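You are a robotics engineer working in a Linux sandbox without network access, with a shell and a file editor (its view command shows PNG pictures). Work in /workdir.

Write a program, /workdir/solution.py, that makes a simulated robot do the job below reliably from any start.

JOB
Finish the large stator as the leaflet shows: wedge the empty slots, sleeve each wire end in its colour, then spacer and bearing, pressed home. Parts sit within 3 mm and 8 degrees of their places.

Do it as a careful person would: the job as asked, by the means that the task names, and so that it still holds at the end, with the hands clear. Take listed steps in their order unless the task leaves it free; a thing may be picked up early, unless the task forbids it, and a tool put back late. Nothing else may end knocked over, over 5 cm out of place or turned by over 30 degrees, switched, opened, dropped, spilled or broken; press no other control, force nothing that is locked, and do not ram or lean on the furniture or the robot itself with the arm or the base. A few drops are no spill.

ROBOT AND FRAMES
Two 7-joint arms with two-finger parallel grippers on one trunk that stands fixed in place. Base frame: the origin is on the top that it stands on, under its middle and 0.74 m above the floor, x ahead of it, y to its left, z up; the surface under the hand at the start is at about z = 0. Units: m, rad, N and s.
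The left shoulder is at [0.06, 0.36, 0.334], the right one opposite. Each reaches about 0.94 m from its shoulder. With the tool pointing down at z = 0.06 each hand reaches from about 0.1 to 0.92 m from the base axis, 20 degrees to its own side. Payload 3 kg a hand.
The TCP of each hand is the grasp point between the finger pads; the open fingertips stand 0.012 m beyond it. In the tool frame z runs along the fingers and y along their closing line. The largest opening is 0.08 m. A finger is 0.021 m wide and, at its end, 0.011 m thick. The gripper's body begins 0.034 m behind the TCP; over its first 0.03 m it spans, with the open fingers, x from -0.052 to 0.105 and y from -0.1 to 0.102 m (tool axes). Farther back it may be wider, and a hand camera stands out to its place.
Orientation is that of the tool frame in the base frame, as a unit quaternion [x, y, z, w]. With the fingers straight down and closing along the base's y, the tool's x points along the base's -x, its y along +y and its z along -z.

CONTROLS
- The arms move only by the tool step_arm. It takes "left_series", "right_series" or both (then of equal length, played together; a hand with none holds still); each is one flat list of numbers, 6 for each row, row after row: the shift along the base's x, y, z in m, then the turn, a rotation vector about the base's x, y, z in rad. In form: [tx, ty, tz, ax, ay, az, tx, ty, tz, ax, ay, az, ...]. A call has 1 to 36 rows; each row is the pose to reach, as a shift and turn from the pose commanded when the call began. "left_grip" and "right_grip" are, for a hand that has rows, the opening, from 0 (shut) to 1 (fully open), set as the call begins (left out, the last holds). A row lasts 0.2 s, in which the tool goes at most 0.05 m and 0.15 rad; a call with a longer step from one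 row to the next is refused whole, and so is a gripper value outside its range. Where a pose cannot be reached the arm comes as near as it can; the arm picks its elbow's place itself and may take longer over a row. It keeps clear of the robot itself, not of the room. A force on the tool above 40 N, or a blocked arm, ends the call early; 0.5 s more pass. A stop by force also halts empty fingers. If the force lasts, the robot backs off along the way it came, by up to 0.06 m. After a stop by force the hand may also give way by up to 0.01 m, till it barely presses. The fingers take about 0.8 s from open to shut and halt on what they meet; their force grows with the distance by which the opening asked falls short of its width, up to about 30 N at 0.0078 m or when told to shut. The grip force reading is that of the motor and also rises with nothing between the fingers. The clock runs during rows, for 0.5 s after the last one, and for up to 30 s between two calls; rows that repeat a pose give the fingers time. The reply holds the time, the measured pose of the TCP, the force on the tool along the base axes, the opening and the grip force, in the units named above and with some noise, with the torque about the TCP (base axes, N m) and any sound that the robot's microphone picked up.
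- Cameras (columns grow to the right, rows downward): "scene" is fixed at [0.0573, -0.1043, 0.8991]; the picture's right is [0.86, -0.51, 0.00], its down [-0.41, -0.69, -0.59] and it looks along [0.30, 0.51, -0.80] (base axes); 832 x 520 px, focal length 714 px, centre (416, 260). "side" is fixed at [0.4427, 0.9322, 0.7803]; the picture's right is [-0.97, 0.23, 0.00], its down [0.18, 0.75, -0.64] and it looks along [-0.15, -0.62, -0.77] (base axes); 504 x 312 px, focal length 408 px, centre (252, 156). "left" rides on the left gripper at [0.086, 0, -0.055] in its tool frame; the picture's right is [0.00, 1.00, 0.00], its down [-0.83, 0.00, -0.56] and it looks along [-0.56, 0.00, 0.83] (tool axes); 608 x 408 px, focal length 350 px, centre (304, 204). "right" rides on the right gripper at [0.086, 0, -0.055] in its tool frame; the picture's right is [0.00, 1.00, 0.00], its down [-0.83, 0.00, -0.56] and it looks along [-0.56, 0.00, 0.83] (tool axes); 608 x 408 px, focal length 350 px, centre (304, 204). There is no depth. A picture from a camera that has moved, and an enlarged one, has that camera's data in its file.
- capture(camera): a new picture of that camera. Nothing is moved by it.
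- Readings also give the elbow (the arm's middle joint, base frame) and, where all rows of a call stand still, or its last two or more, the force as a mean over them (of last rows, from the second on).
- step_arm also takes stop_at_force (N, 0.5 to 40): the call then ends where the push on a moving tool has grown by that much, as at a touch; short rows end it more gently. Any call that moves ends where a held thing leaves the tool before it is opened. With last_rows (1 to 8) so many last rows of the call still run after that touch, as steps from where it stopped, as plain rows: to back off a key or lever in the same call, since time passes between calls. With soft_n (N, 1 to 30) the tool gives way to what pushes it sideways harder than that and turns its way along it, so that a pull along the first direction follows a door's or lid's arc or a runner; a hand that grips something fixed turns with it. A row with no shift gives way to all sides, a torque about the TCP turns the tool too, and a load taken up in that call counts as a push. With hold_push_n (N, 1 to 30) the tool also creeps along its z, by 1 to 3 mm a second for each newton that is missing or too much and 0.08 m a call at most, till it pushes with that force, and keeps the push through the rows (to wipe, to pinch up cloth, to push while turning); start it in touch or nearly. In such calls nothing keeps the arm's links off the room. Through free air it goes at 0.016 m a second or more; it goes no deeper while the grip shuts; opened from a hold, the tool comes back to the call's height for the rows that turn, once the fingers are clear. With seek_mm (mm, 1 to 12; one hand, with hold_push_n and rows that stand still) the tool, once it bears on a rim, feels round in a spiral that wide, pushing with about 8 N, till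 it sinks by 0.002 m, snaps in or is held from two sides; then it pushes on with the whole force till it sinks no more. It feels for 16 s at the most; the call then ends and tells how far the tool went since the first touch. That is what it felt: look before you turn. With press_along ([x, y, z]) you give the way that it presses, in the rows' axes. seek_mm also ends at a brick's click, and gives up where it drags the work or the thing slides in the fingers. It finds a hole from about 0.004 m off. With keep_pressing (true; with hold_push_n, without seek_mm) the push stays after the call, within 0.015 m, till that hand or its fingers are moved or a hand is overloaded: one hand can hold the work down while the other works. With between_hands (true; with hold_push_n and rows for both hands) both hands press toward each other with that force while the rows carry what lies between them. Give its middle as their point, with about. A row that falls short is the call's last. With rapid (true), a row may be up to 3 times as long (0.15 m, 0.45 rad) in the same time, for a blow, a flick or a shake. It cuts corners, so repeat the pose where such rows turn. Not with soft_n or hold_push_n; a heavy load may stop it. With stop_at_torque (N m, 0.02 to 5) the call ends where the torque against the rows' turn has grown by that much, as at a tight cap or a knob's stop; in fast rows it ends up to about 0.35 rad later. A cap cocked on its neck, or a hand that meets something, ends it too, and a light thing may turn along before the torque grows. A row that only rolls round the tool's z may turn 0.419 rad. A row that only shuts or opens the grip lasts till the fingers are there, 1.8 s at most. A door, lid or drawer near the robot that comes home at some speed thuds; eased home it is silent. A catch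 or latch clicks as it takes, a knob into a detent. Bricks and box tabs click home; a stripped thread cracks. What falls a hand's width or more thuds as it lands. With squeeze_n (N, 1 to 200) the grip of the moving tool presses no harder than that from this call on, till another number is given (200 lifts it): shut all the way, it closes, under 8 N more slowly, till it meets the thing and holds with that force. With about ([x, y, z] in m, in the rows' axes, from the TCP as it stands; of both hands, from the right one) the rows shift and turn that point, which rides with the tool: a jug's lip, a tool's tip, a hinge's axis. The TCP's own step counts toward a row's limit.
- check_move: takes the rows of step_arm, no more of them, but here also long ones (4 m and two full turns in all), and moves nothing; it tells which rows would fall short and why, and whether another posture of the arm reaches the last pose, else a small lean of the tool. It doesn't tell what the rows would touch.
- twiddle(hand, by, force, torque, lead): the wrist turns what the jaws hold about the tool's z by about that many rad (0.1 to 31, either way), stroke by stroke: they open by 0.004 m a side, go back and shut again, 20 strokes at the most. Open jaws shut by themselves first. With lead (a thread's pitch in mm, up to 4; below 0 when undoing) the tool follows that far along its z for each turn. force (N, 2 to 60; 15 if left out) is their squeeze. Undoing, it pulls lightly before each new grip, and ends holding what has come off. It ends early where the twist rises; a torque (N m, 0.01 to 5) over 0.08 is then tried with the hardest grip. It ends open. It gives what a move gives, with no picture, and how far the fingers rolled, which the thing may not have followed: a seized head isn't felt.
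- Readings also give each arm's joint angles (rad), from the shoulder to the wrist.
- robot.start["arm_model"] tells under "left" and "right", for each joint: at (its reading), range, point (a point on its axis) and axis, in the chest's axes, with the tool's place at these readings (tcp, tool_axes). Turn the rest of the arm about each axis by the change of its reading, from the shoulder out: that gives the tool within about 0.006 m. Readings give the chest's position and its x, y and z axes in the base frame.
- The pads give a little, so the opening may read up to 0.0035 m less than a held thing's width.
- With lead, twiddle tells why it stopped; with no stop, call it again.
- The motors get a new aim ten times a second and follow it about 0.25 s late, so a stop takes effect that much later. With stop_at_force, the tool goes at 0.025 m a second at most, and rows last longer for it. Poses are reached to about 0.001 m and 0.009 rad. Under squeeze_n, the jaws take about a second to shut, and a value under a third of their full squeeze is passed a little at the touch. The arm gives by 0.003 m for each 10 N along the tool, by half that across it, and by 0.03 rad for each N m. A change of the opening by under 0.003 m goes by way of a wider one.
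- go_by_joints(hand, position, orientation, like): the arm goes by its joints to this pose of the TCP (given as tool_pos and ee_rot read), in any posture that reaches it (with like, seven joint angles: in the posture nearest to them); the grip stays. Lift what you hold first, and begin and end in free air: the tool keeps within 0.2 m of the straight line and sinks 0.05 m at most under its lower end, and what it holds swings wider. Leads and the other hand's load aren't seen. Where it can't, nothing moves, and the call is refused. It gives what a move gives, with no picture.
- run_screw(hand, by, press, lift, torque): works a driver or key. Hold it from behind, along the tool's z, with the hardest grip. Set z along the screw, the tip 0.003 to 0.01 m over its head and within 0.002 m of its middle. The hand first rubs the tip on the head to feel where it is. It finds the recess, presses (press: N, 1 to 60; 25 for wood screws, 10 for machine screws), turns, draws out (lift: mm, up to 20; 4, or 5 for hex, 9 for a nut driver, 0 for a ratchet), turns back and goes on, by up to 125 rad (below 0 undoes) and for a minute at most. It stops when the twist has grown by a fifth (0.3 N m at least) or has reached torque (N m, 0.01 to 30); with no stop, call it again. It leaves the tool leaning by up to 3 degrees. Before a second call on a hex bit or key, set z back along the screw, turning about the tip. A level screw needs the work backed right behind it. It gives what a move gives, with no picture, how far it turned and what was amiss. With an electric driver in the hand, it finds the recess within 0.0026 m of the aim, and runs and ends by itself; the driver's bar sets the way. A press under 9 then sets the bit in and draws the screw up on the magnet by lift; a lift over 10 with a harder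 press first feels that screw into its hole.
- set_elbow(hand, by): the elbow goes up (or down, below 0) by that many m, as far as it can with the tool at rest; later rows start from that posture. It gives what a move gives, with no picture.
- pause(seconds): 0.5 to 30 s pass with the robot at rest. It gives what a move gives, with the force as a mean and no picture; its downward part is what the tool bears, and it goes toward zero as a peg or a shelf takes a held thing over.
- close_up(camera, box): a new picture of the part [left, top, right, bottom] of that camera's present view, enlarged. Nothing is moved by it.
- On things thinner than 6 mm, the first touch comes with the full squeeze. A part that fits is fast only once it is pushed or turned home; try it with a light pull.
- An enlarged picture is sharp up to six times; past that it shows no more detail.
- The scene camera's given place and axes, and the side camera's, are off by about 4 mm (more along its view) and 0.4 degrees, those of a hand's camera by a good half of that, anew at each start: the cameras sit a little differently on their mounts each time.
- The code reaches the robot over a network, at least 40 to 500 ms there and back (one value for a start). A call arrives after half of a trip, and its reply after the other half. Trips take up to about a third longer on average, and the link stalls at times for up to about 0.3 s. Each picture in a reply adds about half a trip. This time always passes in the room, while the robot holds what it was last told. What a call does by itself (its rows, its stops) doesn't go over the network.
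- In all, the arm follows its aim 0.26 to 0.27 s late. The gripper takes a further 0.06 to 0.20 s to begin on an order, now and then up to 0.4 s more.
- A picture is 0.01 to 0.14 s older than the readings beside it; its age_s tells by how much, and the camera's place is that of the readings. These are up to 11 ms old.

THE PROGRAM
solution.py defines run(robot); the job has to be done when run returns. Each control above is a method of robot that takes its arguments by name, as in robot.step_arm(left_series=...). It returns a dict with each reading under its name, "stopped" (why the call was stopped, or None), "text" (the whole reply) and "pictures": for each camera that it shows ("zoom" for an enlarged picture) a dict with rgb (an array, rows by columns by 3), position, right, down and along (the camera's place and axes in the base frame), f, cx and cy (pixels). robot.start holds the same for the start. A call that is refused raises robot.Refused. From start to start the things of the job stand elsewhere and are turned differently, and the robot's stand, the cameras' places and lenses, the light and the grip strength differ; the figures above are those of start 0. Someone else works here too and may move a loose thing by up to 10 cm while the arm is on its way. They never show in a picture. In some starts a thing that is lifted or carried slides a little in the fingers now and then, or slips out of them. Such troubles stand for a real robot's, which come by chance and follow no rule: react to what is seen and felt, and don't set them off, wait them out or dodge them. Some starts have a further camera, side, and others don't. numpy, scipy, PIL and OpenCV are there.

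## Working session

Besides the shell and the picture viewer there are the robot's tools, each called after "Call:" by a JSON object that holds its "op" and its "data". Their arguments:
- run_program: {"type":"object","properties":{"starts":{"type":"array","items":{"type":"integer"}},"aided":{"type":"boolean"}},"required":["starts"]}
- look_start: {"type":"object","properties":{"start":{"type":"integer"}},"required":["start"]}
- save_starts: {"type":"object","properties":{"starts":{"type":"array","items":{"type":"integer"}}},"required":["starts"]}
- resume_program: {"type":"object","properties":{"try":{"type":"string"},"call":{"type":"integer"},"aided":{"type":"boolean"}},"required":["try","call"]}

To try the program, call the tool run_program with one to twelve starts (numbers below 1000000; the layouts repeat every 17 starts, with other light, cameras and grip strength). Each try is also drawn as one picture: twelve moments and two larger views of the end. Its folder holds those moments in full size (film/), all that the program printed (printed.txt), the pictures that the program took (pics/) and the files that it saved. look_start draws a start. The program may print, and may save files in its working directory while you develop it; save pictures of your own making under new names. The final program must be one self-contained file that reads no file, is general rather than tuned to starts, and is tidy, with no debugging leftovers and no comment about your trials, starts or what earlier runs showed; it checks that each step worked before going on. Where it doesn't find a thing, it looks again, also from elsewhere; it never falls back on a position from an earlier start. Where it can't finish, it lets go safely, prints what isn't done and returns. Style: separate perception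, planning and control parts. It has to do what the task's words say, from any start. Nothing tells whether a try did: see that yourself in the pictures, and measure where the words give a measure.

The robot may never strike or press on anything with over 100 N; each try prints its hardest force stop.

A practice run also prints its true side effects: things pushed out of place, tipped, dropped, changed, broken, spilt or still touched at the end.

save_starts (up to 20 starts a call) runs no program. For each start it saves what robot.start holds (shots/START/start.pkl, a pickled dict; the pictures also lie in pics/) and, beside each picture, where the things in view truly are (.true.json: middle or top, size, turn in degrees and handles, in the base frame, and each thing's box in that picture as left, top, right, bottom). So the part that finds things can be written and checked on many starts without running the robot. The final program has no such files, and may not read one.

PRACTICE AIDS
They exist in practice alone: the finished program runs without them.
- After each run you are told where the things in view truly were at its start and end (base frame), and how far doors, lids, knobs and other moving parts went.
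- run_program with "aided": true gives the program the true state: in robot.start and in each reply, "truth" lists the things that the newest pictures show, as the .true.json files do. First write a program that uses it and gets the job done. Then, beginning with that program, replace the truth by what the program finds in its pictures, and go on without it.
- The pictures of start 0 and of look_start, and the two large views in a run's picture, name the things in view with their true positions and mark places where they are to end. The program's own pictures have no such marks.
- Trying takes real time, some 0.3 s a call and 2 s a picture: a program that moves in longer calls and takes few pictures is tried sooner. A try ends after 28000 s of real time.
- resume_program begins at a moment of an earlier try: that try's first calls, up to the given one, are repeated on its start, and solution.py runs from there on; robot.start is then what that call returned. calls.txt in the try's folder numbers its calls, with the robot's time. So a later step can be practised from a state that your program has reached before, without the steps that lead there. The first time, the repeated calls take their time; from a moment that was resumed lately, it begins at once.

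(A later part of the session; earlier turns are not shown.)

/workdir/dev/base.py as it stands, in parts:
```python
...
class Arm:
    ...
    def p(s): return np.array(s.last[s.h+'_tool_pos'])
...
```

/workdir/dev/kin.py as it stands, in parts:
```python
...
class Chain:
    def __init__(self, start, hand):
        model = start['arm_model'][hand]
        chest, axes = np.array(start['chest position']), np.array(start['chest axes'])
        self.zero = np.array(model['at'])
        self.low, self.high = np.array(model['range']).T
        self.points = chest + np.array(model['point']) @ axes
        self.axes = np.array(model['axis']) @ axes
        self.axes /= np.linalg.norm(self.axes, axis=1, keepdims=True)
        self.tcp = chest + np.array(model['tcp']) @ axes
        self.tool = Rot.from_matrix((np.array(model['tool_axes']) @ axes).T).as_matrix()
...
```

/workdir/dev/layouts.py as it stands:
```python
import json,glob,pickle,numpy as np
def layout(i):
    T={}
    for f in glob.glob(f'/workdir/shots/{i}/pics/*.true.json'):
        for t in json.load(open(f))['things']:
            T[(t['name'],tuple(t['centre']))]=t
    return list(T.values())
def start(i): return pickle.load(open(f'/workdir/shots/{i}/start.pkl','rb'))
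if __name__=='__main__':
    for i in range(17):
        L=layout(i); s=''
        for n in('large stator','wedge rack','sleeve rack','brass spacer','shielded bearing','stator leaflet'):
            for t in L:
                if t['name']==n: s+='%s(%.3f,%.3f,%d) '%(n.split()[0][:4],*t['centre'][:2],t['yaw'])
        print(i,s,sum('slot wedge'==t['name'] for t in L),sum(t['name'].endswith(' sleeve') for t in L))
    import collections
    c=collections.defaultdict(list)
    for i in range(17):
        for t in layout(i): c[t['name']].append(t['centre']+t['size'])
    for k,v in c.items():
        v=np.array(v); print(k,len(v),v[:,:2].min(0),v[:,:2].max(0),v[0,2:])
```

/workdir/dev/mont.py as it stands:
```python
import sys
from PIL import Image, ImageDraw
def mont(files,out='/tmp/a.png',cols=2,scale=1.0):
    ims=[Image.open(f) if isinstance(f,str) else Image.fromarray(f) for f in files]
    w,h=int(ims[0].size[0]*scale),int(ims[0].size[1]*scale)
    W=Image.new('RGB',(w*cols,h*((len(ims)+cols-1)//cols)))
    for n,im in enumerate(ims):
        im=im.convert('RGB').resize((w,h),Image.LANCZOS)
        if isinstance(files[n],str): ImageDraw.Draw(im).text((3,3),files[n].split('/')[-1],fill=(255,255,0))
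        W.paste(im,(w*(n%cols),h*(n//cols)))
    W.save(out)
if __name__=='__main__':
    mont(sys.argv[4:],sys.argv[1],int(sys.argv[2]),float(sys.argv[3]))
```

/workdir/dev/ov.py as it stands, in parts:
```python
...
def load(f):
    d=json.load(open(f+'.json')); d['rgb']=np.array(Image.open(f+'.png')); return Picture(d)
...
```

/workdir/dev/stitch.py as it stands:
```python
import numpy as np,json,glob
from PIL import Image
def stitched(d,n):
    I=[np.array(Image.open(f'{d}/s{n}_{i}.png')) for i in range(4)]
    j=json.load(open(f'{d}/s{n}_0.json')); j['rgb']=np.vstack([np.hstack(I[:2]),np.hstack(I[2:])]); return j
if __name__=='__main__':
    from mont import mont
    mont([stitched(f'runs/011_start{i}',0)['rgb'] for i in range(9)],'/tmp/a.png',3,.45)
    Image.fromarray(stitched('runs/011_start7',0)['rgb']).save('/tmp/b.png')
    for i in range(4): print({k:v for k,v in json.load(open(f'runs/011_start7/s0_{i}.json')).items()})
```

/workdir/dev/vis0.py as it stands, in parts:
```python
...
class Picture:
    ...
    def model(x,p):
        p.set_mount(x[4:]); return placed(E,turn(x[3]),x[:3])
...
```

View /tmp/a.png

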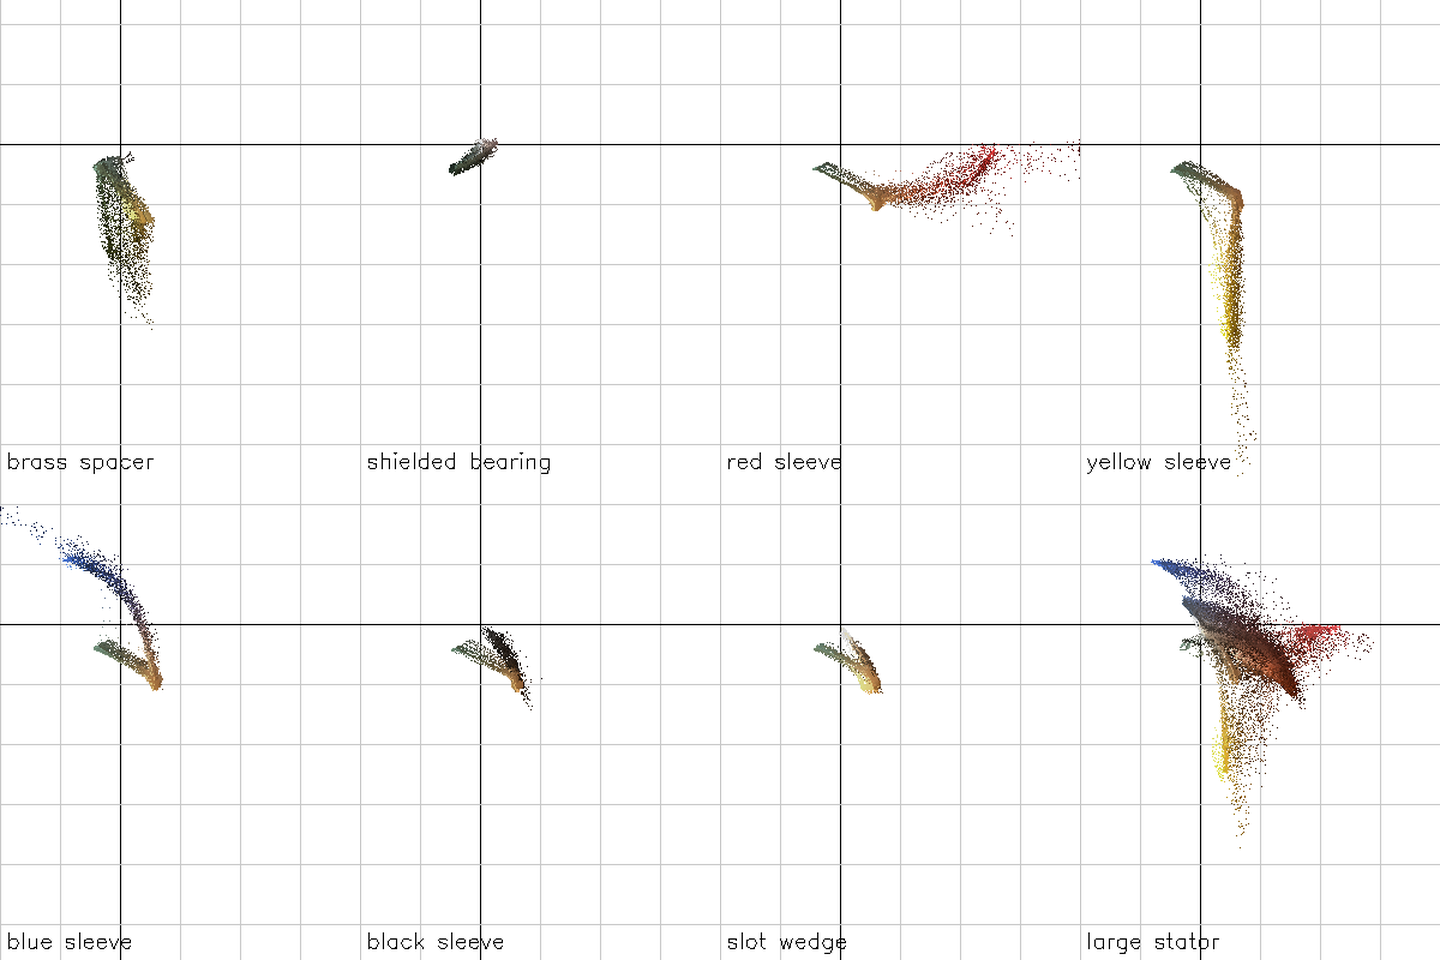

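```bash
cd /workdir; cat > src/00_head.py <<'E'
"""Finish the large stator: wedges, then sleeves, then spacer and bearing.

Perception finds the things by colour from above and measures them by their
edges from close by.  Planning picks hand, grasp and arm posture for each part.
Control moves the arms, and the job at the end ties the three together.

Units are m, rad and N.  A pose is a 4 x 4 matrix in the base frame.
"""
from dataclasses import dataclass, field
from itertools import permutations

import cv2
import numpy as np
from scipy.optimize import least_squares
from scipy.spatial.distance import cdist
from scipy.spatial.transform import Rotation

MM = 1e-3
DEG = np.pi / 180
HANDS = ('left', 'right')


class Setback(Exception):
    """A step did not work; the message tells what was seen or felt."""


# ==========================================================================
# Geometry and the things of the job
# ==========================================================================

def pose(place=(0, 0, 0), axes=np.eye(3)):
    result = np.eye(4)
    result[:3, :3], result[:3, 3] = axes, place
    return result


def shift(x=0.0, y=0.0, z=0.0):
    return pose((x, y, z))


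def turn(x=0.0, y=0.0, z=0.0):
    return pose(axes=Rotation.from_rotvec([x, y, z]).as_matrix())


def nudge(step):
    """The pose for a shift and a rotation vector, six numbers in all."""
    return shift(*step[:3]) @ turn(*step[3:6])


def rotation_between(old, new):
    return Rotation.from_matrix(new[..., :3, :3] @ np.swapaxes(old[..., :3, :3], -1, -2)).as_rotvec()


def carried(frame, points):
    return points @ frame[:3, :3].T + frame[:3, 3]


def grid(*axes):
    return np.stack(np.meshgrid(*axes, indexing='ij'), -1).reshape(-1, len(axes))


def span(reach, step):
    count = round(reach / step)
    return np.arange(-count, count + 1) * step


@dataclass(frozen=True)
class Shape:
    """A kind of part.  Its frame lies in its top face, with z up and y along its width."""
    name: str
    length: float
    width: float
    thickness: float
    bore: float
    stored: float      # height of its top where it waits
    hold: float        # the TCP grips it this far above its top
    radius: float      # of its seat, from the stator's axis
    entry: float       # height at which its foot meets the seat
    release: float     # height of its top when it is let go
    home: float        # height of its top when it is home


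WEDGE = Shape('wedge', *np.array([28, 11.4, 3.2, 0, 34, 3, 55.5, 68, 86, 73]) * MM)
SLEEVE = Shape('sleeve', *np.array([32, 6.6, 6.6, 3.4, 46, -2, 36, 115, 110, 110]) * MM)
SPACER = Shape('spacer', *np.array([12, 22, 22, 12.4, 12, 3, 0, 113.3, 95, 89]) * MM)
BEARING = Shape('bearing', *np.array([10, 32, 32, 12, 10, 4.5, 0, 113.3, 103, 99]) * MM)
SLEEVE_COLOURS = ('black', 'red', 'yellow', 'blue')

STATOR_RADIUS, RIM_TOP, WINDING_TOP, COLLAR_TOP = np.array([62.5, 65, 74, 77.5]) * MM
SLOT_ANGLES = np.arange(12) * 30 * DEG
WIRE_ANGLES = (45 + 90 * np.arange(4)) * DEG
RACK_LENGTH, RACK_WIDTH, RACK_TOP = np.array([160, 44, 16]) * MM
RACK_STATIONS = np.array([-60, -20, 20, 60]) * MM
LEAFLET_WIDTH, LEAFLET_HEIGHT, LEAFLET_LEAN = 0.42, 0.265, 0.138


@dataclass(eq=False)
class Part:
    shape: Shape
    colour: str
    pose: np.ndarray


@dataclass(eq=False)
class Seat:
    """A place on the stator that wants a part."""
    shape: Shape
    colour: str
    angle: float

    def pose(self, stator, top):
        return stator @ turn(z=self.angle) @ shift(self.shape.radius, 0, top)

    def __str__(self):
        if self.shape is WEDGE:
            return f'wedge at {self.angle / DEG:.0f} degrees'
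        return f'{self.colour} {self.shape.name}'


@dataclass
class Scene:
    """What is known of the table.  The frames of the things lie in its top."""
    stator: np.ndarray = None
    leaflet: np.ndarray = None
    racks: list = field(default_factory=list)
    parts: list = field(default_factory=list)
    filled: list = field(default_factory=list)


E
cat > src/10_picture.py <<'E'
# ==========================================================================
# Perception: pictures, colours and edges
# ==========================================================================

# Limits of log(red / green) and log(blue / green) in white light.
TINTS = {
    'table': ((-0.40, -0.36), (-0.08, -0.06)),
    'wood': ((0.10, -0.72), (0.46, -0.26)),
    'copper': ((0.42, -0.70), (0.95, -0.08)),
    'brass': ((-0.15, -1.80), (0.36, -0.36)),
    'steel': ((-0.08, -0.16), (0.20, 0.14)),
    'white': ((-0.08, -0.27), (0.22, 0.14)),
    'black': ((-0.15, -0.32), (0.30, 0.20)),
    'red': ((0.72, -0.90), (4.00, 0.40)),
    'yellow': ((-0.05, -4.00), (0.50, -0.76)),
    'blue': ((-3.00, 0.24), (0.16, 3.00)),
}
TABLE_TINT = np.array([-0.18, -0.19])


def camera_pose(data):
    axes = np.array([data['right'], data['down'], data['along']]).T
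    return pose(data['position'], Rotation.from_matrix(axes).as_matrix())


def tint_of(rgb):
    level = np.log(np.maximum(rgb, 0) + 4)
    return level[..., [0, 2]] - level[..., [1]]


class Picture:
    """A picture with its camera.  The mount corrects the camera's given pose."""

    def __init__(self, data, mount=np.eye(4), cast=np.zeros(2)):
        self.rgb = cv2.GaussianBlur(np.asarray(data['rgb'], np.float32), (0, 0), 0.8)
        self.given = camera_pose(data)
        self.camera = self.given @ mount
        self.focal = data['f']
        self.centre = np.array([data['cx'], data['cy']]) - 0.5
        self.cast = cast

    def project(self, points):
        local = (points - self.camera[:3, 3]) @ self.camera[:3, :3]
        return self.centre + self.focal * local[..., :2] / np.maximum(local[..., 2:], MM)

    def scale(self, points):
        """Pixels per metre at these points."""
        return self.focal / np.maximum((points - self.camera[:3, 3]) @ self.camera[:3, 2], MM)

    def shows(self, points, border=2):
        pixels = self.project(points)
        return ((pixels >= border) & (pixels < np.array(self.rgb.shape[1::-1]) - border)).all(-1)

    def sample(self, image, points):
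        pixels = np.atleast_2d(self.project(points)).astype(np.float32)
        pixels = pixels.reshape(-1, *pixels.shape[-2:])
        values = cv2.remap(image, pixels[..., 0], pixels[..., 1], cv2.INTER_LINEAR)
        return values.reshape(points.shape[:-1] + image.shape[2:])

    def balance(self):
        """Take the colour cast from the green table, which fills most of an overview."""
        tint = tint_of(self.rgb[::4, ::4]).reshape(-1, 2)
        green = (tint < [-0.03, 0.03]).all(1)
        self.cast = np.median(tint[green if green.any() else ~green], 0) - TABLE_TINT

    def is_colour(self, colour, points):
        """For each point, 1 where the picture shows this colour there, else 0."""
        rgb = self.sample(self.rgb, points)
        tint, (low, high) = tint_of(rgb) - self.cast, TINTS[colour]
        found = ((tint > low) & (tint < high)).all(-1)
        if colour in ('black', 'white', 'steel'):
            dark = rgb.max(-1) < 0.5 * np.median(self.rgb[::8, ::8].max(-1))
            found &= dark if colour == 'black' else ~dark
        if colour in ('white', 'steel'):
            found |= rgb.min(-1) > 225
        return (found & self.shows(points)).astype(np.float32)

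    def normals(self, edges):
        pixels = self.project(edges[:, :3])
        along = self.project(edges[:, :3] + 0.1 * MM * edges[:, 3:]) - pixels
        along /= np.linalg.norm(along, axis=1, keepdims=True) + 1e-12
        return pixels, along, along[:, ::-1] * [-1, 1]

    def edge_scores(self, edges, offsets, blur):
        """How well the picture's edges run along the model's, from -1 to 1, at each offset."""
        gx, gy = cv2.Sobel(self.rgb, -1, 1, 0) / 8, cv2.Sobel(self.rgb, -1, 0, 1) / 8
        tensor = np.dstack([(gx * gx).sum(2), (gx * gy).sum(2), (gy * gy).sum(2)])
        tensor = cv2.GaussianBlur(tensor, (0, 0), np.clip(blur * np.median(self.scale(edges[:, :3])), 0.7, 8))
        nx, ny = self.normals(edges)[2].T
        xx, xy, yy = np.moveaxis(self.sample(tensor, edges[None, :, :3] + offsets[:, None]), -1, 0)
        across = xx * nx * nx + 2 * xy * nx * ny + yy * ny * ny
        return ((2 * across - xx - yy) / (xx + yy + 20)).mean(1)

    def find_edges(self, edges, reach):
        """The strongest edge across each model edge: which were found, their pixels and normals."""
        pixels, along, across = self.normals(edges)
        radius = np.ceil(np.clip(reach * np.median(self.scale(edges[:, :3])), 2, 60))
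        steps, profile = span(radius + 1, 0.5), 0
        for aside in (-1.5, 0, 1.5):
            at = (pixels[:, None] + steps[:, None] * across[:, None] + aside * along[:, None]).astype(np.float32)
            profile = profile + cv2.remap(self.rgb, at[..., 0], at[..., 1], cv2.INTER_CUBIC) / 3
        slope = np.linalg.norm(profile[:, 2:] - profile[:, :-2], axis=2)
        peak = slope.argmax(1)
        inner = np.clip(peak, 1, slope.shape[1] - 2)
        before, top, after = (slope[np.arange(len(peak)), inner + k] for k in (-1, 0, 1))
        offset = steps[inner + 1] + 0.25 * (before - after) / np.minimum(before - 2 * top + after, -1e-6)
        found = self.shows(edges[:, :3], radius + 3) & (peak == inner) & (top > 4)
        return found, (pixels + offset[:, None] * across)[found], across[found]


# Edge models are rows of a point and the edge's direction there.

def line(start, end, count=6):
    start, end = np.array(start, float), np.array(end, float)
    points = start + np.linspace(0.15, 0.85, count)[:, None] * (end - start)
    return np.c_[points, np.tile((end - start) / np.linalg.norm(end - start), (count, 1))]


def arc(centre, radius, count=24, first=0.0, last=2 * np.pi):
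    angle = np.linspace(first, last, count, endpoint=False)
    cos, sin, zero = np.cos(angle), np.sin(angle), np.zeros(count)
    return np.c_[np.array(centre) + radius * np.c_[cos, sin, zero], -sin, cos, zero]


def rectangle(x, half_x, half_y, z):
    return np.vstack([line((x + s * half_x, -half_y, z), (x + s * half_x, half_y, z)) for s in (-1, 1)]
                     + [line((x - half_x, s * half_y, z), (x + half_x, s * half_y, z), 3) for s in (-1, 1)])


def placed(frame, edges):
    return np.c_[carried(frame, edges[:, :3]), edges[:, 3:] @ frame[:3, :3].T]


def stator_edges():
    """The rim, the wedges that it comes with, the liners of the other slots, and the collars."""
    rim = arc((0, 0, RIM_TOP), STATOR_RADIUS, 8, 5 * DEG, 28 * DEG)
    wedge = rectangle(WEDGE.radius, 1.62 * MM, 5.8 * MM, WEDGE.home)
    slit = [line((58.5 * MM, y, RIM_TOP), (62 * MM, y, RIM_TOP), 3) for y in (-1.46 * MM, 1.46 * MM)]
    liner = np.vstack([rectangle(52.1 * MM, 1.5 * MM, 6.17 * MM, WEDGE.entry)] + slit)
    collar = arc((SLEEVE.radius, 0, COLLAR_TOP), 4.97 * MM)
    return np.vstack([placed(turn(z=a), np.vstack([rim, wedge if k % 3 else liner]))
                      for k, a in enumerate(SLOT_ANGLES)] + [placed(turn(z=a), collar) for a in WIRE_ANGLES])


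def part_edges(shape, eye, depth):
    """The edges of a part that show from the eye (in its frame), down to that depth under its top."""
    x, y = shape.thickness / 2, shape.width / 2
    bearing = np.arctan2(eye[1], eye[0])
    if shape is WEDGE:
        corners = grid([-x, x], [-y, y])
        sight = corners - eye[:2]
        order = np.argsort((sight @ [-np.sin(bearing), np.cos(bearing)]) / np.linalg.norm(sight, axis=1))
        flanks, edges = corners[order[[0, -1]]], [rectangle(0, x, y, 0)] * 2
        if depth == shape.length:
            edges.append(line((0.65 * MM * np.sign(eye[0]), -4 * MM, -depth),
                              (0.65 * MM * np.sign(eye[0]), 4 * MM, -depth), 8))
            depth -= 3.5 * MM
    else:
        aside = np.arccos(y / max(np.linalg.norm(eye[:2]), y))
        flanks = [y * np.array([np.cos(a), np.sin(a)]) for a in (bearing - aside, bearing + aside)]
        edges = [arc((0, 0, 0), y, 36), arc((0, 0, 0), shape.bore / 2, 24)]
        if depth == shape.length:
            edges.append(arc((0, 0, -depth), y, 14, bearing - aside, bearing + aside))
    count = int(np.clip(depth / shape.width * 6, 4, 16))
    return np.vstack(edges + [line((*flank, 0), (*flank, -depth), count) for flank in flanks])


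def fit_edges(pictures, model, sigma, reaches):
    """The numbers, with a prior of that sigma about zero, that lay model(numbers, picture) on the edges."""
    sigma = np.asarray(sigma)
    numbers = np.zeros(len(sigma))
    for reach in reaches:
        targets = [picture.find_edges(model(numbers, picture), reach) for picture in pictures]

        def gaps(trial):
            result = []
            for picture, (found, pixels, across) in zip(pictures, targets):
                points = model(trial, picture)[found, :3]
                result.append(((picture.project(points) - pixels) * across).sum(1) / picture.scale(points))
            return np.concatenate(result)

        gap = gaps(numbers)
        slopes = np.array([(gaps(numbers + 1e-5 * unit) - gap) / 1e-5 for unit in np.eye(len(sigma))]).T
        step = np.zeros(len(sigma))
        for _ in range(8):
            left = gap + slopes @ step
            weight = 1 / (1 + (left / max(reach / 5, 0.08 * MM)) ** 2) / (0.2 * MM) ** 2
            step -= np.linalg.solve(slopes.T @ (slopes * weight[:, None]) + np.diag(sigma ** -2),
                                    slopes.T @ (weight * left) + (numbers + step) / sigma ** 2)
        numbers = numbers + step
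    return numbers


def search_level(picture, frame, edges, reach, step, yaws=(0.0,)):
    """The best (score, pose) of an edge model among level shifts and turns of the frame."""
    offsets = grid(span(reach, step), span(reach, step), [0.0])
    best = (-np.inf, frame)
    for yaw in yaws:
        turned = pose(frame[:3, 3], turn(z=yaw)[:3, :3] @ frame[:3, :3])
        scores = picture.edge_scores(placed(turned, edges), offsets, 0.4 * step)
        if scores.max() > best[0]:
            best = (scores.max(), shift(*offsets[scores.argmax()]) @ turned)
    return best


def refine(picture, frame, edges, sigma, reaches=(1.2 * MM, 0.8 * MM, 0.5 * MM, 0.4 * MM)):
    """The (score, pose) of an edge model after a fit with these priors in its own axes."""
    step = fit_edges([picture], lambda numbers, _: placed(frame @ nudge(numbers), edges), sigma, reaches)
    frame = frame @ nudge(step)
    return picture.edge_scores(placed(frame, edges), np.zeros((1, 3)), 0.15 * MM)[0], frame


E
cat > src/20_find.py <<'E'
# ==========================================================================
# Perception: the things of the job
# ==========================================================================

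FIXED = 1e-6
WORK_RADIUS = 0.45     # the parts are sought this far round the stator


def box_distance(u, v, half_u, half_v):
    return np.maximum(np.abs(u) - half_u, np.abs(v) - half_v)


def ring_distance(u, v, inner, outer):
    return np.abs(np.hypot(u, v) - (inner + outer) / 2) - (outer - inner) / 2


def match_shape(picture, colour, height, distance, size, step, yaws=(0.0,), count=4):
    """The best places (score, pose) where a colour fills a level shape and not its surroundings.

    distance(u, v) is the signed distance from the shape's outline; size bounds the shape.
    """
    xs, ys = np.arange(0.0, 0.75, step), np.arange(-0.45, 0.90, step)
    points = grid(xs, ys, [height]).reshape(len(xs), len(ys), 3)
    seen = picture.is_colour(colour, points)
    x, y = np.meshgrid(span(size + 8 * step, step), span(size + 8 * step, step), indexing='ij')
    best, best_yaw = np.full(seen.shape, -np.inf), np.zeros(seen.shape)
    for yaw in yaws:
        away = distance(x * np.cos(yaw) + y * np.sin(yaw), y * np.cos(yaw) - x * np.sin(yaw)) / step
        inside, around = away < 0, (away > 1.5) & (away < 7)
        score = cv2.filter2D(seen, -1, inside / inside.sum() - around / around.sum(), borderType=cv2.BORDER_CONSTANT)
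        best_yaw[score > best] = yaw
        best = np.maximum(best, score)
    matches = []
    for _ in range(count):
        i, j = np.unravel_index(best.argmax(), best.shape)
        matches.append((best[i, j], shift(xs[i], ys[j]) @ turn(z=best_yaw[i, j])))
        best[np.hypot(*np.meshgrid(xs - xs[i], ys - ys[j], indexing='ij')) < size] = -np.inf
    return matches


def gap(one, other):
    """The level distance between two poses."""
    return np.linalg.norm(one[:2, 3] - other[:2, 3])


def find_stator(picture):
    """The large stator: a copper ring whose rim, wedges and collars lie as in the model."""
    matches = match_shape(picture, 'copper', WINDING_TOP, lambda u, v: ring_distance(u, v, 24 * MM, 49 * MM),
                          50 * MM, 2 * MM)
    edges = stator_edges()[::2]
    score, frame = max((search_level(picture, frame, edges, 6 * MM, MM, span(45 * DEG, 3 * DEG))
                        for _, frame in matches), key=lambda found: found[0])
    print('stator score',round(score,2)) #DBG
    return frame if score > 0.35 else None


def find_leaflet(picture, stator):
    """The middle of the foot of the leaflet behind the stator, with x pointing into it."""
    def table_before(u, v):
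        return np.where(u > 16 * MM, np.nan, -np.maximum(-u, np.abs(v) - LEAFLET_WIDTH / 2))

    def strip(u, v):
        inward = table_before(u, v)
        return np.where(inward < -16 * MM, np.nan, inward)

    matches = match_shape(picture, 'table', 0.0, strip, LEAFLET_WIDTH / 2 + 20 * MM, 3 * MM,
                          span(40 * DEG, 1.5 * DEG), 3)
    print('leaflet',[(round(s,2),f[:2,3].round(3)) for s,f in matches]) #DBG
    matches = [frame for score, frame in matches
               if score > 0.6 and carried(np.linalg.inv(frame), stator[:3, 3])[0] < -STATOR_RADIUS]
    return min(matches, key=lambda frame: gap(frame, stator), default=None)


def body_points(part, depths):
    return carried(part.pose, grid([0.0], span(0.15 * part.shape.width, 0.15 * part.shape.width), -np.array(depths)))


def colour_share(picture, part):
    """The share of the part's body, or of a ring's top, that shows the part's colour."""
    shape = part.shape
    if shape in (SPACER, BEARING):
        points = carried(part.pose, arc((0, 0, 0), (shape.width + shape.bore) / 4)[:, :3])
    else:
        points = body_points(part, np.linspace(0, 2, 3) * MM if shape is WEDGE else np.linspace(6, 24, 7) * MM)
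    return picture.is_colour(part.colour, points).mean()


def find_racks(picture, stator):
    """The wooden racks round the stator, and the wedges and sleeves that stand in them."""
    matches = match_shape(picture, 'wood', RACK_TOP - MM,
                          lambda u, v: box_distance(u, v, RACK_LENGTH / 2, RACK_WIDTH / 2),
                          RACK_LENGTH / 2 + 4 * MM, 2 * MM, np.arange(0, 180, 3) * DEG)
    print('racks',[(round(s,2),f[:2,3].round(3)) for s,f in matches]) #DBG
    outline = np.vstack([line((-RACK_LENGTH / 2, s * RACK_WIDTH / 2, 0), (RACK_LENGTH / 2, s * RACK_WIDTH / 2, 0), 30)
                         for s in (-1, 1)]
                        + [line((s * RACK_LENGTH / 2, -RACK_WIDTH / 2, 0), (s * RACK_LENGTH / 2, RACK_WIDTH / 2, 0), 12)
                           for s in (-1, 1)]) + [0, 0, RACK_TOP - MM, 0, 0, 0]
    racks, parts = [], []
    for score, rack in matches:
        if score < 0.55 or not 0.09 < gap(rack, stator) < WORK_RADIUS:
            continue
        _, rack = refine(picture, rack, outline, [3 * MM, 3 * MM, FIXED, FIXED, FIXED, 3 * DEG],
                         (4 * MM, 3 * MM, 2 * MM))
        racks.append(rack)
        for station in RACK_STATIONS:
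            guesses = [Part(shape, colour, rack @ shift(station + dx, dy, shape.stored))
                       for shape, colour in [(WEDGE, 'white')] + [(SLEEVE, colour) for colour in SLEEVE_COLOURS]
                       for dx, dy in grid(span(2 * MM, MM), span(2 * MM, 2 * MM))]
            shares = [colour_share(picture, guess) - 10 * gap(guess.pose, rack @ shift(station)) for guess in guesses]
            print('  station',{c:round(max(s for s,g in zip(shares,guesses) if g.colour==c),2) for c in ('white',)+SLEEVE_COLOURS}) #DBG
            if max(shares) > 0.6:
                parts.append(guesses[np.argmax(shares)])
    return racks, parts


def find_ring(picture, stator, shape, colour):
    """The spacer or the bearing, lying on the table."""
    matches = match_shape(picture, colour, shape.stored,
                          lambda u, v: ring_distance(u, v, shape.bore / 2 + 0.5 * MM, shape.width / 2 - 0.5 * MM),
                          shape.width / 2, MM, count=8)
    best = (0.45, None)
    for score, frame in matches:
        if score > 0.3 and STATOR_RADIUS < gap(frame, stator) < WORK_RADIUS:
            frame = frame @ shift(z=shape.stored)
            edges = np.vstack([arc((0, 0, 0), shape.width / 2, 36), arc((0, 0, 0), shape.bore / 2, 24)])
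            fit, frame = search_level(picture, frame, edges, 4 * MM, 0.5 * MM)
            part = Part(shape, colour, frame)
            print('  ',shape.name,frame[:2,3].round(3),round(score,2),round(fit,2),colour_share(picture,part).round(2)) #DBG
            best = max(best, (fit * colour_share(picture, part), part), key=lambda found: found[0])
    return best[1]


def read_overview(picture, stator):
    """The racks and the loose parts that a picture from above shows."""
    racks, parts = find_racks(picture, stator)
    rings = [find_ring(picture, stator, SPACER, 'brass'), find_ring(picture, stator, BEARING, 'steel')]
    return racks, parts + [ring for ring in rings if ring]


E
cat > dev/lib.py <<'E'
import sys,glob,json,time,pickle; sys.path.insert(0,'/workdir/dev')
for _f in sorted(glob.glob('/workdir/src/[0-8]*.py')): exec(compile(open(_f).read(),_f,'exec'))
from PIL import Image
from layouts import layout,start
from stitch import stitched
from mont import mont
np.set_printoptions(suppress=True,precision=3,linewidth=200,legacy='1.25')
def raw(f):
    d=json.load(open(f+'.json')); d['rgb']=np.array(Image.open(f+'.png').convert('RGB')); return d
def draw(pic,X,im=None,col=(0,255,0),r=1):
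    if im is None: im=np.clip(pic.rgb,0,255).astype(np.uint8)
    for u in pic.project(X[:,:3]): cv2.circle(im,tuple(int(v) for v in np.round(np.clip(u,-1e4,1e4)*8)),int(8*r),col,-1,cv2.LINE_AA,3)
    return im
E
cat > dev/t_survey.py <<'E'
exec(open('/workdir/dev/lib.py').read())
for i in map(int,sys.argv[2:]):
    t=time.time(); p=Picture(stitched(f'runs/011_start{i}',int(sys.argv[1]))); p.balance(); T=layout(i)
    st=find_stator(p); lf=find_leaflet(p,st); racks,parts=read_overview(p,st)
    s='%d st %s '%(i,st[:2,3])
    for x in T:
        if x['name']=='stator leaflet' and lf is not None:
            s+='leaf %s %.0f '%(((lf@shift(.0965))[:2,3]-x['centre'][:2])*1000,np.arctan2(lf[1,0],lf[0,0])/DEG-x['yaw']-90)
    for q in parts:
        c=[np.linalg.norm(q.pose[:2,3]-x['centre'][:2]) for x in T if q.shape.name in x['name'] and 'rack' not in x['name'] and (q.shape is not SLEEVE or q.colour in x['name'])]
        s+='%s:%.0f '%(q.colour,min(c)*1000)
    print('==',s,len(parts),round(time.time()-t,1))
E
python3 dev/t_survey.py 0 0 4 7; python3 dev/t_survey.py 0 1 2 3 5 6 8 | grep == ; python3 dev/t_survey.py 1 0 1 2 3 4 5 6 7 8 | grep ==
```

```text
stator score 0.73
leaflet [(0.71, array([0.546, 0.321])), (0.59, array([0.339, 0.471])), (0.45, array([0.411, 0.063]))]
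racks [(0.95, array([0.41 , 0.188])), (0.89, array([0.392, 0.56 ])), (0.46, array([0.338, 0.312])), (0.44, array([ 0.344, -0.194]))]
  station {'white': -0.0, 'black': -0.0, 'red': -0.0, 'yellow': 1.0, 'blue': -0.0}
  station {'white': -0.0, 'black': 1.0, 'red': -0.0, 'yellow': -0.0, 'blue': -0.0}
  station {'white': -0.0, 'black': -0.0, 'red': 1.0, 'yellow': -0.0, 'blue': -0.0}
  station {'white': 0.31, 'black': 0.07, 'red': -0.0, 'yellow': -0.0, 'blue': 1.0}
  station {'white': 1.0, 'black': -0.0, 'red': -0.0, 'yellow': -0.0, 'blue': -0.0}
  station {'white': 1.0, 'black': -0.0, 'red': -0.0, 'yellow': -0.0, 'blue': -0.0}
  station {'white': 1.0, 'black': -0.0, 'red': -0.0, 'yellow': -0.0, 'blue': -0.0}
  station {'white': 1.0, 'black': -0.0, 'red': -0.0, 'yellow': -0.0, 'blue': -0.0}
   spacer [0.214 0.594] 0.74 0.95 1.0
   spacer [0.406 0.303] 0.55 0.44 1.0
   spacer [0.432 0.624] 0.5 0.26 0.83
   spacer [0.382 0.257] 0.49 0.28 0.83
   spacer [0.329 0.3  ] 0.49 0.19 0.88
   spacer [0.39  0.304] 0.47 0.15 1.0
   spacer [0.314 0.431] 0.47 0.28 0.46
   bearing [0.463 0.313] 0.99 0.95 1.0
   bearing [0.636 0.414] 0.61 0.43 0.96
   bearing [0.138 0.707] 0.49 0.17 0.71
   bearing [0.627 0.707] 0.46 0.13 0.88
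   bearing [0.507 0.499] 0.45 0.18 0.96
== 0 st [0.36  0.369] leaf [  1.467 -43.474] 0 yellow:4 black:3 red:3 blue:3 white:1 white:0 white:0 white:0 brass:1 steel:2  10 25.5
stator score 0.66
leaflet [(0.75, array([0.528, 0.369])), (0.54, array([0.27 , 0.468])), (0.48, array([0.561, 0.615]))]
racks [(0.94, array([0.238, 0.576])), (0.93, array([0.228, 0.292])), (0.55, array([ 0.35 , -0.194])), (0.42, array([0.356, 0.314]))]
  station {'white': 1.0, 'black': -0.0, 'red': -0.0, 'yellow': -0.0, 'blue': -0.0}
  station {'white': 1.0, 'black': -0.0, 'red': -0.0, 'yellow': -0.0, 'blue': -0.0}
  station {'white': 1.0, 'black': -0.0, 'red': -0.0, 'yellow': -0.0, 'blue': -0.0}
  station {'white': 1.0, 'black': -0.0, 'red': -0.0, 'yellow': -0.0, 'blue': -0.0}
  station {'white': -0.0, 'black': -0.0, 'red': -0.0, 'yellow': 1.0, 'blue': -0.0}
  station {'white': 0.55, 'black': 1.0, 'red': -0.0, 'yellow': -0.0, 'blue': -0.0}
  station {'white': -0.0, 'black': -0.0, 'red': 0.99, 'yellow': -0.0, 'blue': -0.0}
  station {'white': 0.33, 'black': 0.26, 'red': -0.0, 'yellow': -0.0, 'blue': 0.98}
   spacer [0.454 0.45 ] 0.89 0.95 1.0
   spacer [0.402 0.305] 0.69 0.42 1.0
   spacer [0.19  0.634] 0.55 0.38 1.0
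   spacer [0.25  0.358] 0.52 0.26 1.0
   spacer [0.312 0.43 ] 0.48 0.31 0.46
   spacer [0.327 0.302] 0.46 0.21 0.67
   bearing [0.442 0.261] 0.97 0.94 1.0
   bearing [0.14  0.702] 0.6 0.18 1.0
   bearing [0.564 0.5  ] 0.53 0.11 0.96
   bearing [0.586 0.246] 0.47 0.45 1.0
== 4 st [0.357 0.368] leaf [-9.5 -1. ] 0 white:3 white:3 white:3 white:3 yellow:2 black:1 red:2 blue:2 brass:5 steel:4  10 21.5
stator score 0.71
leaflet [(0.97, array([0.432, 0.117])), (0.58, array([0.252, 0.261])), (0.41, array([0.243, 0.492]))]
racks [(0.95, array([0.284, 0.37 ])), (0.9, array([0.158, 0.048])), (0.72, array([0.052, 0.574])), (0.56, array([0.05 , 0.658]))]
  station {'white': 1.0, 'black': -0.0, 'red': -0.0, 'yellow': -0.0, 'blue': -0.0}
  station {'white': 1.0, 'black': -0.0, 'red': -0.0, 'yellow': -0.0, 'blue': -0.0}
  station {'white': 1.0, 'black': -0.0, 'red': -0.0, 'yellow': -0.0, 'blue': -0.0}
  station {'white': 1.0, 'black': -0.0, 'red': -0.0, 'yellow': -0.0, 'blue': -0.0}
  station {'white': -0.0, 'black': -0.0, 'red': -0.0, 'yellow': 1.0, 'blue': -0.0}
  station {'white': -0.0, 'black': 1.0, 'red': -0.0, 'yellow': -0.0, 'blue': -0.0}
  station {'white': -0.0, 'black': -0.0, 'red': 1.0, 'yellow': -0.0, 'blue': -0.0}
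  station {'white': -0.0, 'black': -0.0, 'red': -0.0, 'yellow': -0.0, 'blue': 1.0}
   spacer [0.128 0.256] 0.92 0.95 1.0
   spacer [0.267 0.233] 0.55 0.43 1.0
   spacer [0.64 0.02] 0.54 0.46 0.62
   spacer [0.362 0.233] 0.54 0.43 1.0
   spacer [0.482 0.148] 0.49 0.18 0.33
   spacer [0.278 0.298] 0.49 0.34 0.83
   spacer [0.362 0.107] 0.48 0.21 0.58
   spacer [0.284 0.236] 0.48 0.23 1.0
   bearing [0.352 0.344] 0.83 0.97 1.0
   bearing [0.6   0.316] 0.53 0.18 0.92
   bearing [ 0.486 -0.018] 0.52 0.5 0.88
   bearing [0.551 0.006] 0.5 0.15 0.83
   bearing [ 0.038 -0.009] 0.5 0.17 1.0
   bearing [0.503 0.149] 0.46 0.5 0.96
   bearing [ 0.484 -0.011] 0.46 0.55 0.92
   bearing [0.036 0.019] 0.46 0.2 1.0
== 7 st [0.314 0.169] leaf [  4.368 -19.95 ] 1 white:3 white:3 white:4 white:3 yellow:3 black:3 red:3 blue:3 brass:3 steel:5  10 24.2
== 1 st [0.36  0.469] yellow:1 black:1 red:1 blue:2 white:1 white:1 white:1 white:1 brass:1 steel:1  10 25.4
== 2 st [0.362 0.373] leaf [-1.797 13.571] 0 yellow:3 black:4 red:2 blue:2 white:4 white:4 white:5 white:4 brass:5 steel:2  10 17.7
== 3 st [0.31  0.119] leaf [ 0.467 -9.474] -0 white:1 white:1 white:1 white:0 yellow:1 black:1 red:1 blue:1 brass:1 steel:2  10 16.5
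== 5 st [0.359 0.167] leaf [-2.5  8. ] 1 white:3 white:3 white:3 white:3 yellow:4 black:3 red:4 blue:4 brass:3 steel:4  10 16.8
== 6 st [0.312 0.124] leaf [ 0.368 -4.95 ] 1 white:4 white:4 white:4 white:3 yellow:6 black:6 red:7 blue:6 brass:4 steel:7  10 17.0
== 8 st [0.362 0.169] leaf [3.5 8. ] 0 white:2 white:2 white:2 white:2 yellow:3 black:3 red:2 blue:2 brass:2 steel:2  10 16.5
== 0 st [0.36  0.367] leaf [1.467 7.526] 0 white:1 white:1 white:1 white:0 yellow:5 black:5 red:5 blue:4 steel:3  9 17.8
== 1 st [0.36 0.47] white:1 white:1 white:1 white:1 yellow:1 black:0 red:1 blue:1 brass:1 steel:1  10 16.2
== 2 st [0.362 0.371] leaf [ 1.203 13.571] 0 white:2 white:3 white:4 white:3 yellow:2 black:3 red:2 blue:2 brass:4 steel:3  10 16.7
== 3 st [0.31  0.117] white:2 white:2 white:2 white:2 brass:2  5 16.3
== 4 st [0.357 0.371] leaf [-3.5  8. ] 0 white:2 white:2 white:2 white:2 yellow:4 black:4 red:4 blue:4 brass:5  9 16.6
== 5 st [0.359 0.166] white:4 white:4 white:4 white:4 steel:4  5 18.0
== 6 st [0.312 0.126] white:5 white:5 white:5 white:4 brass:7  5 20.4
== 7 st [0.314 0.166] leaf [4.368 4.05 ] 1 white:4 white:4 white:5 white:4 brass:3 steel:5  6 20.8
== 8 st [0.362 0.169] white:2 white:2 white:2 white:2 steel:2  5 20.1
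```

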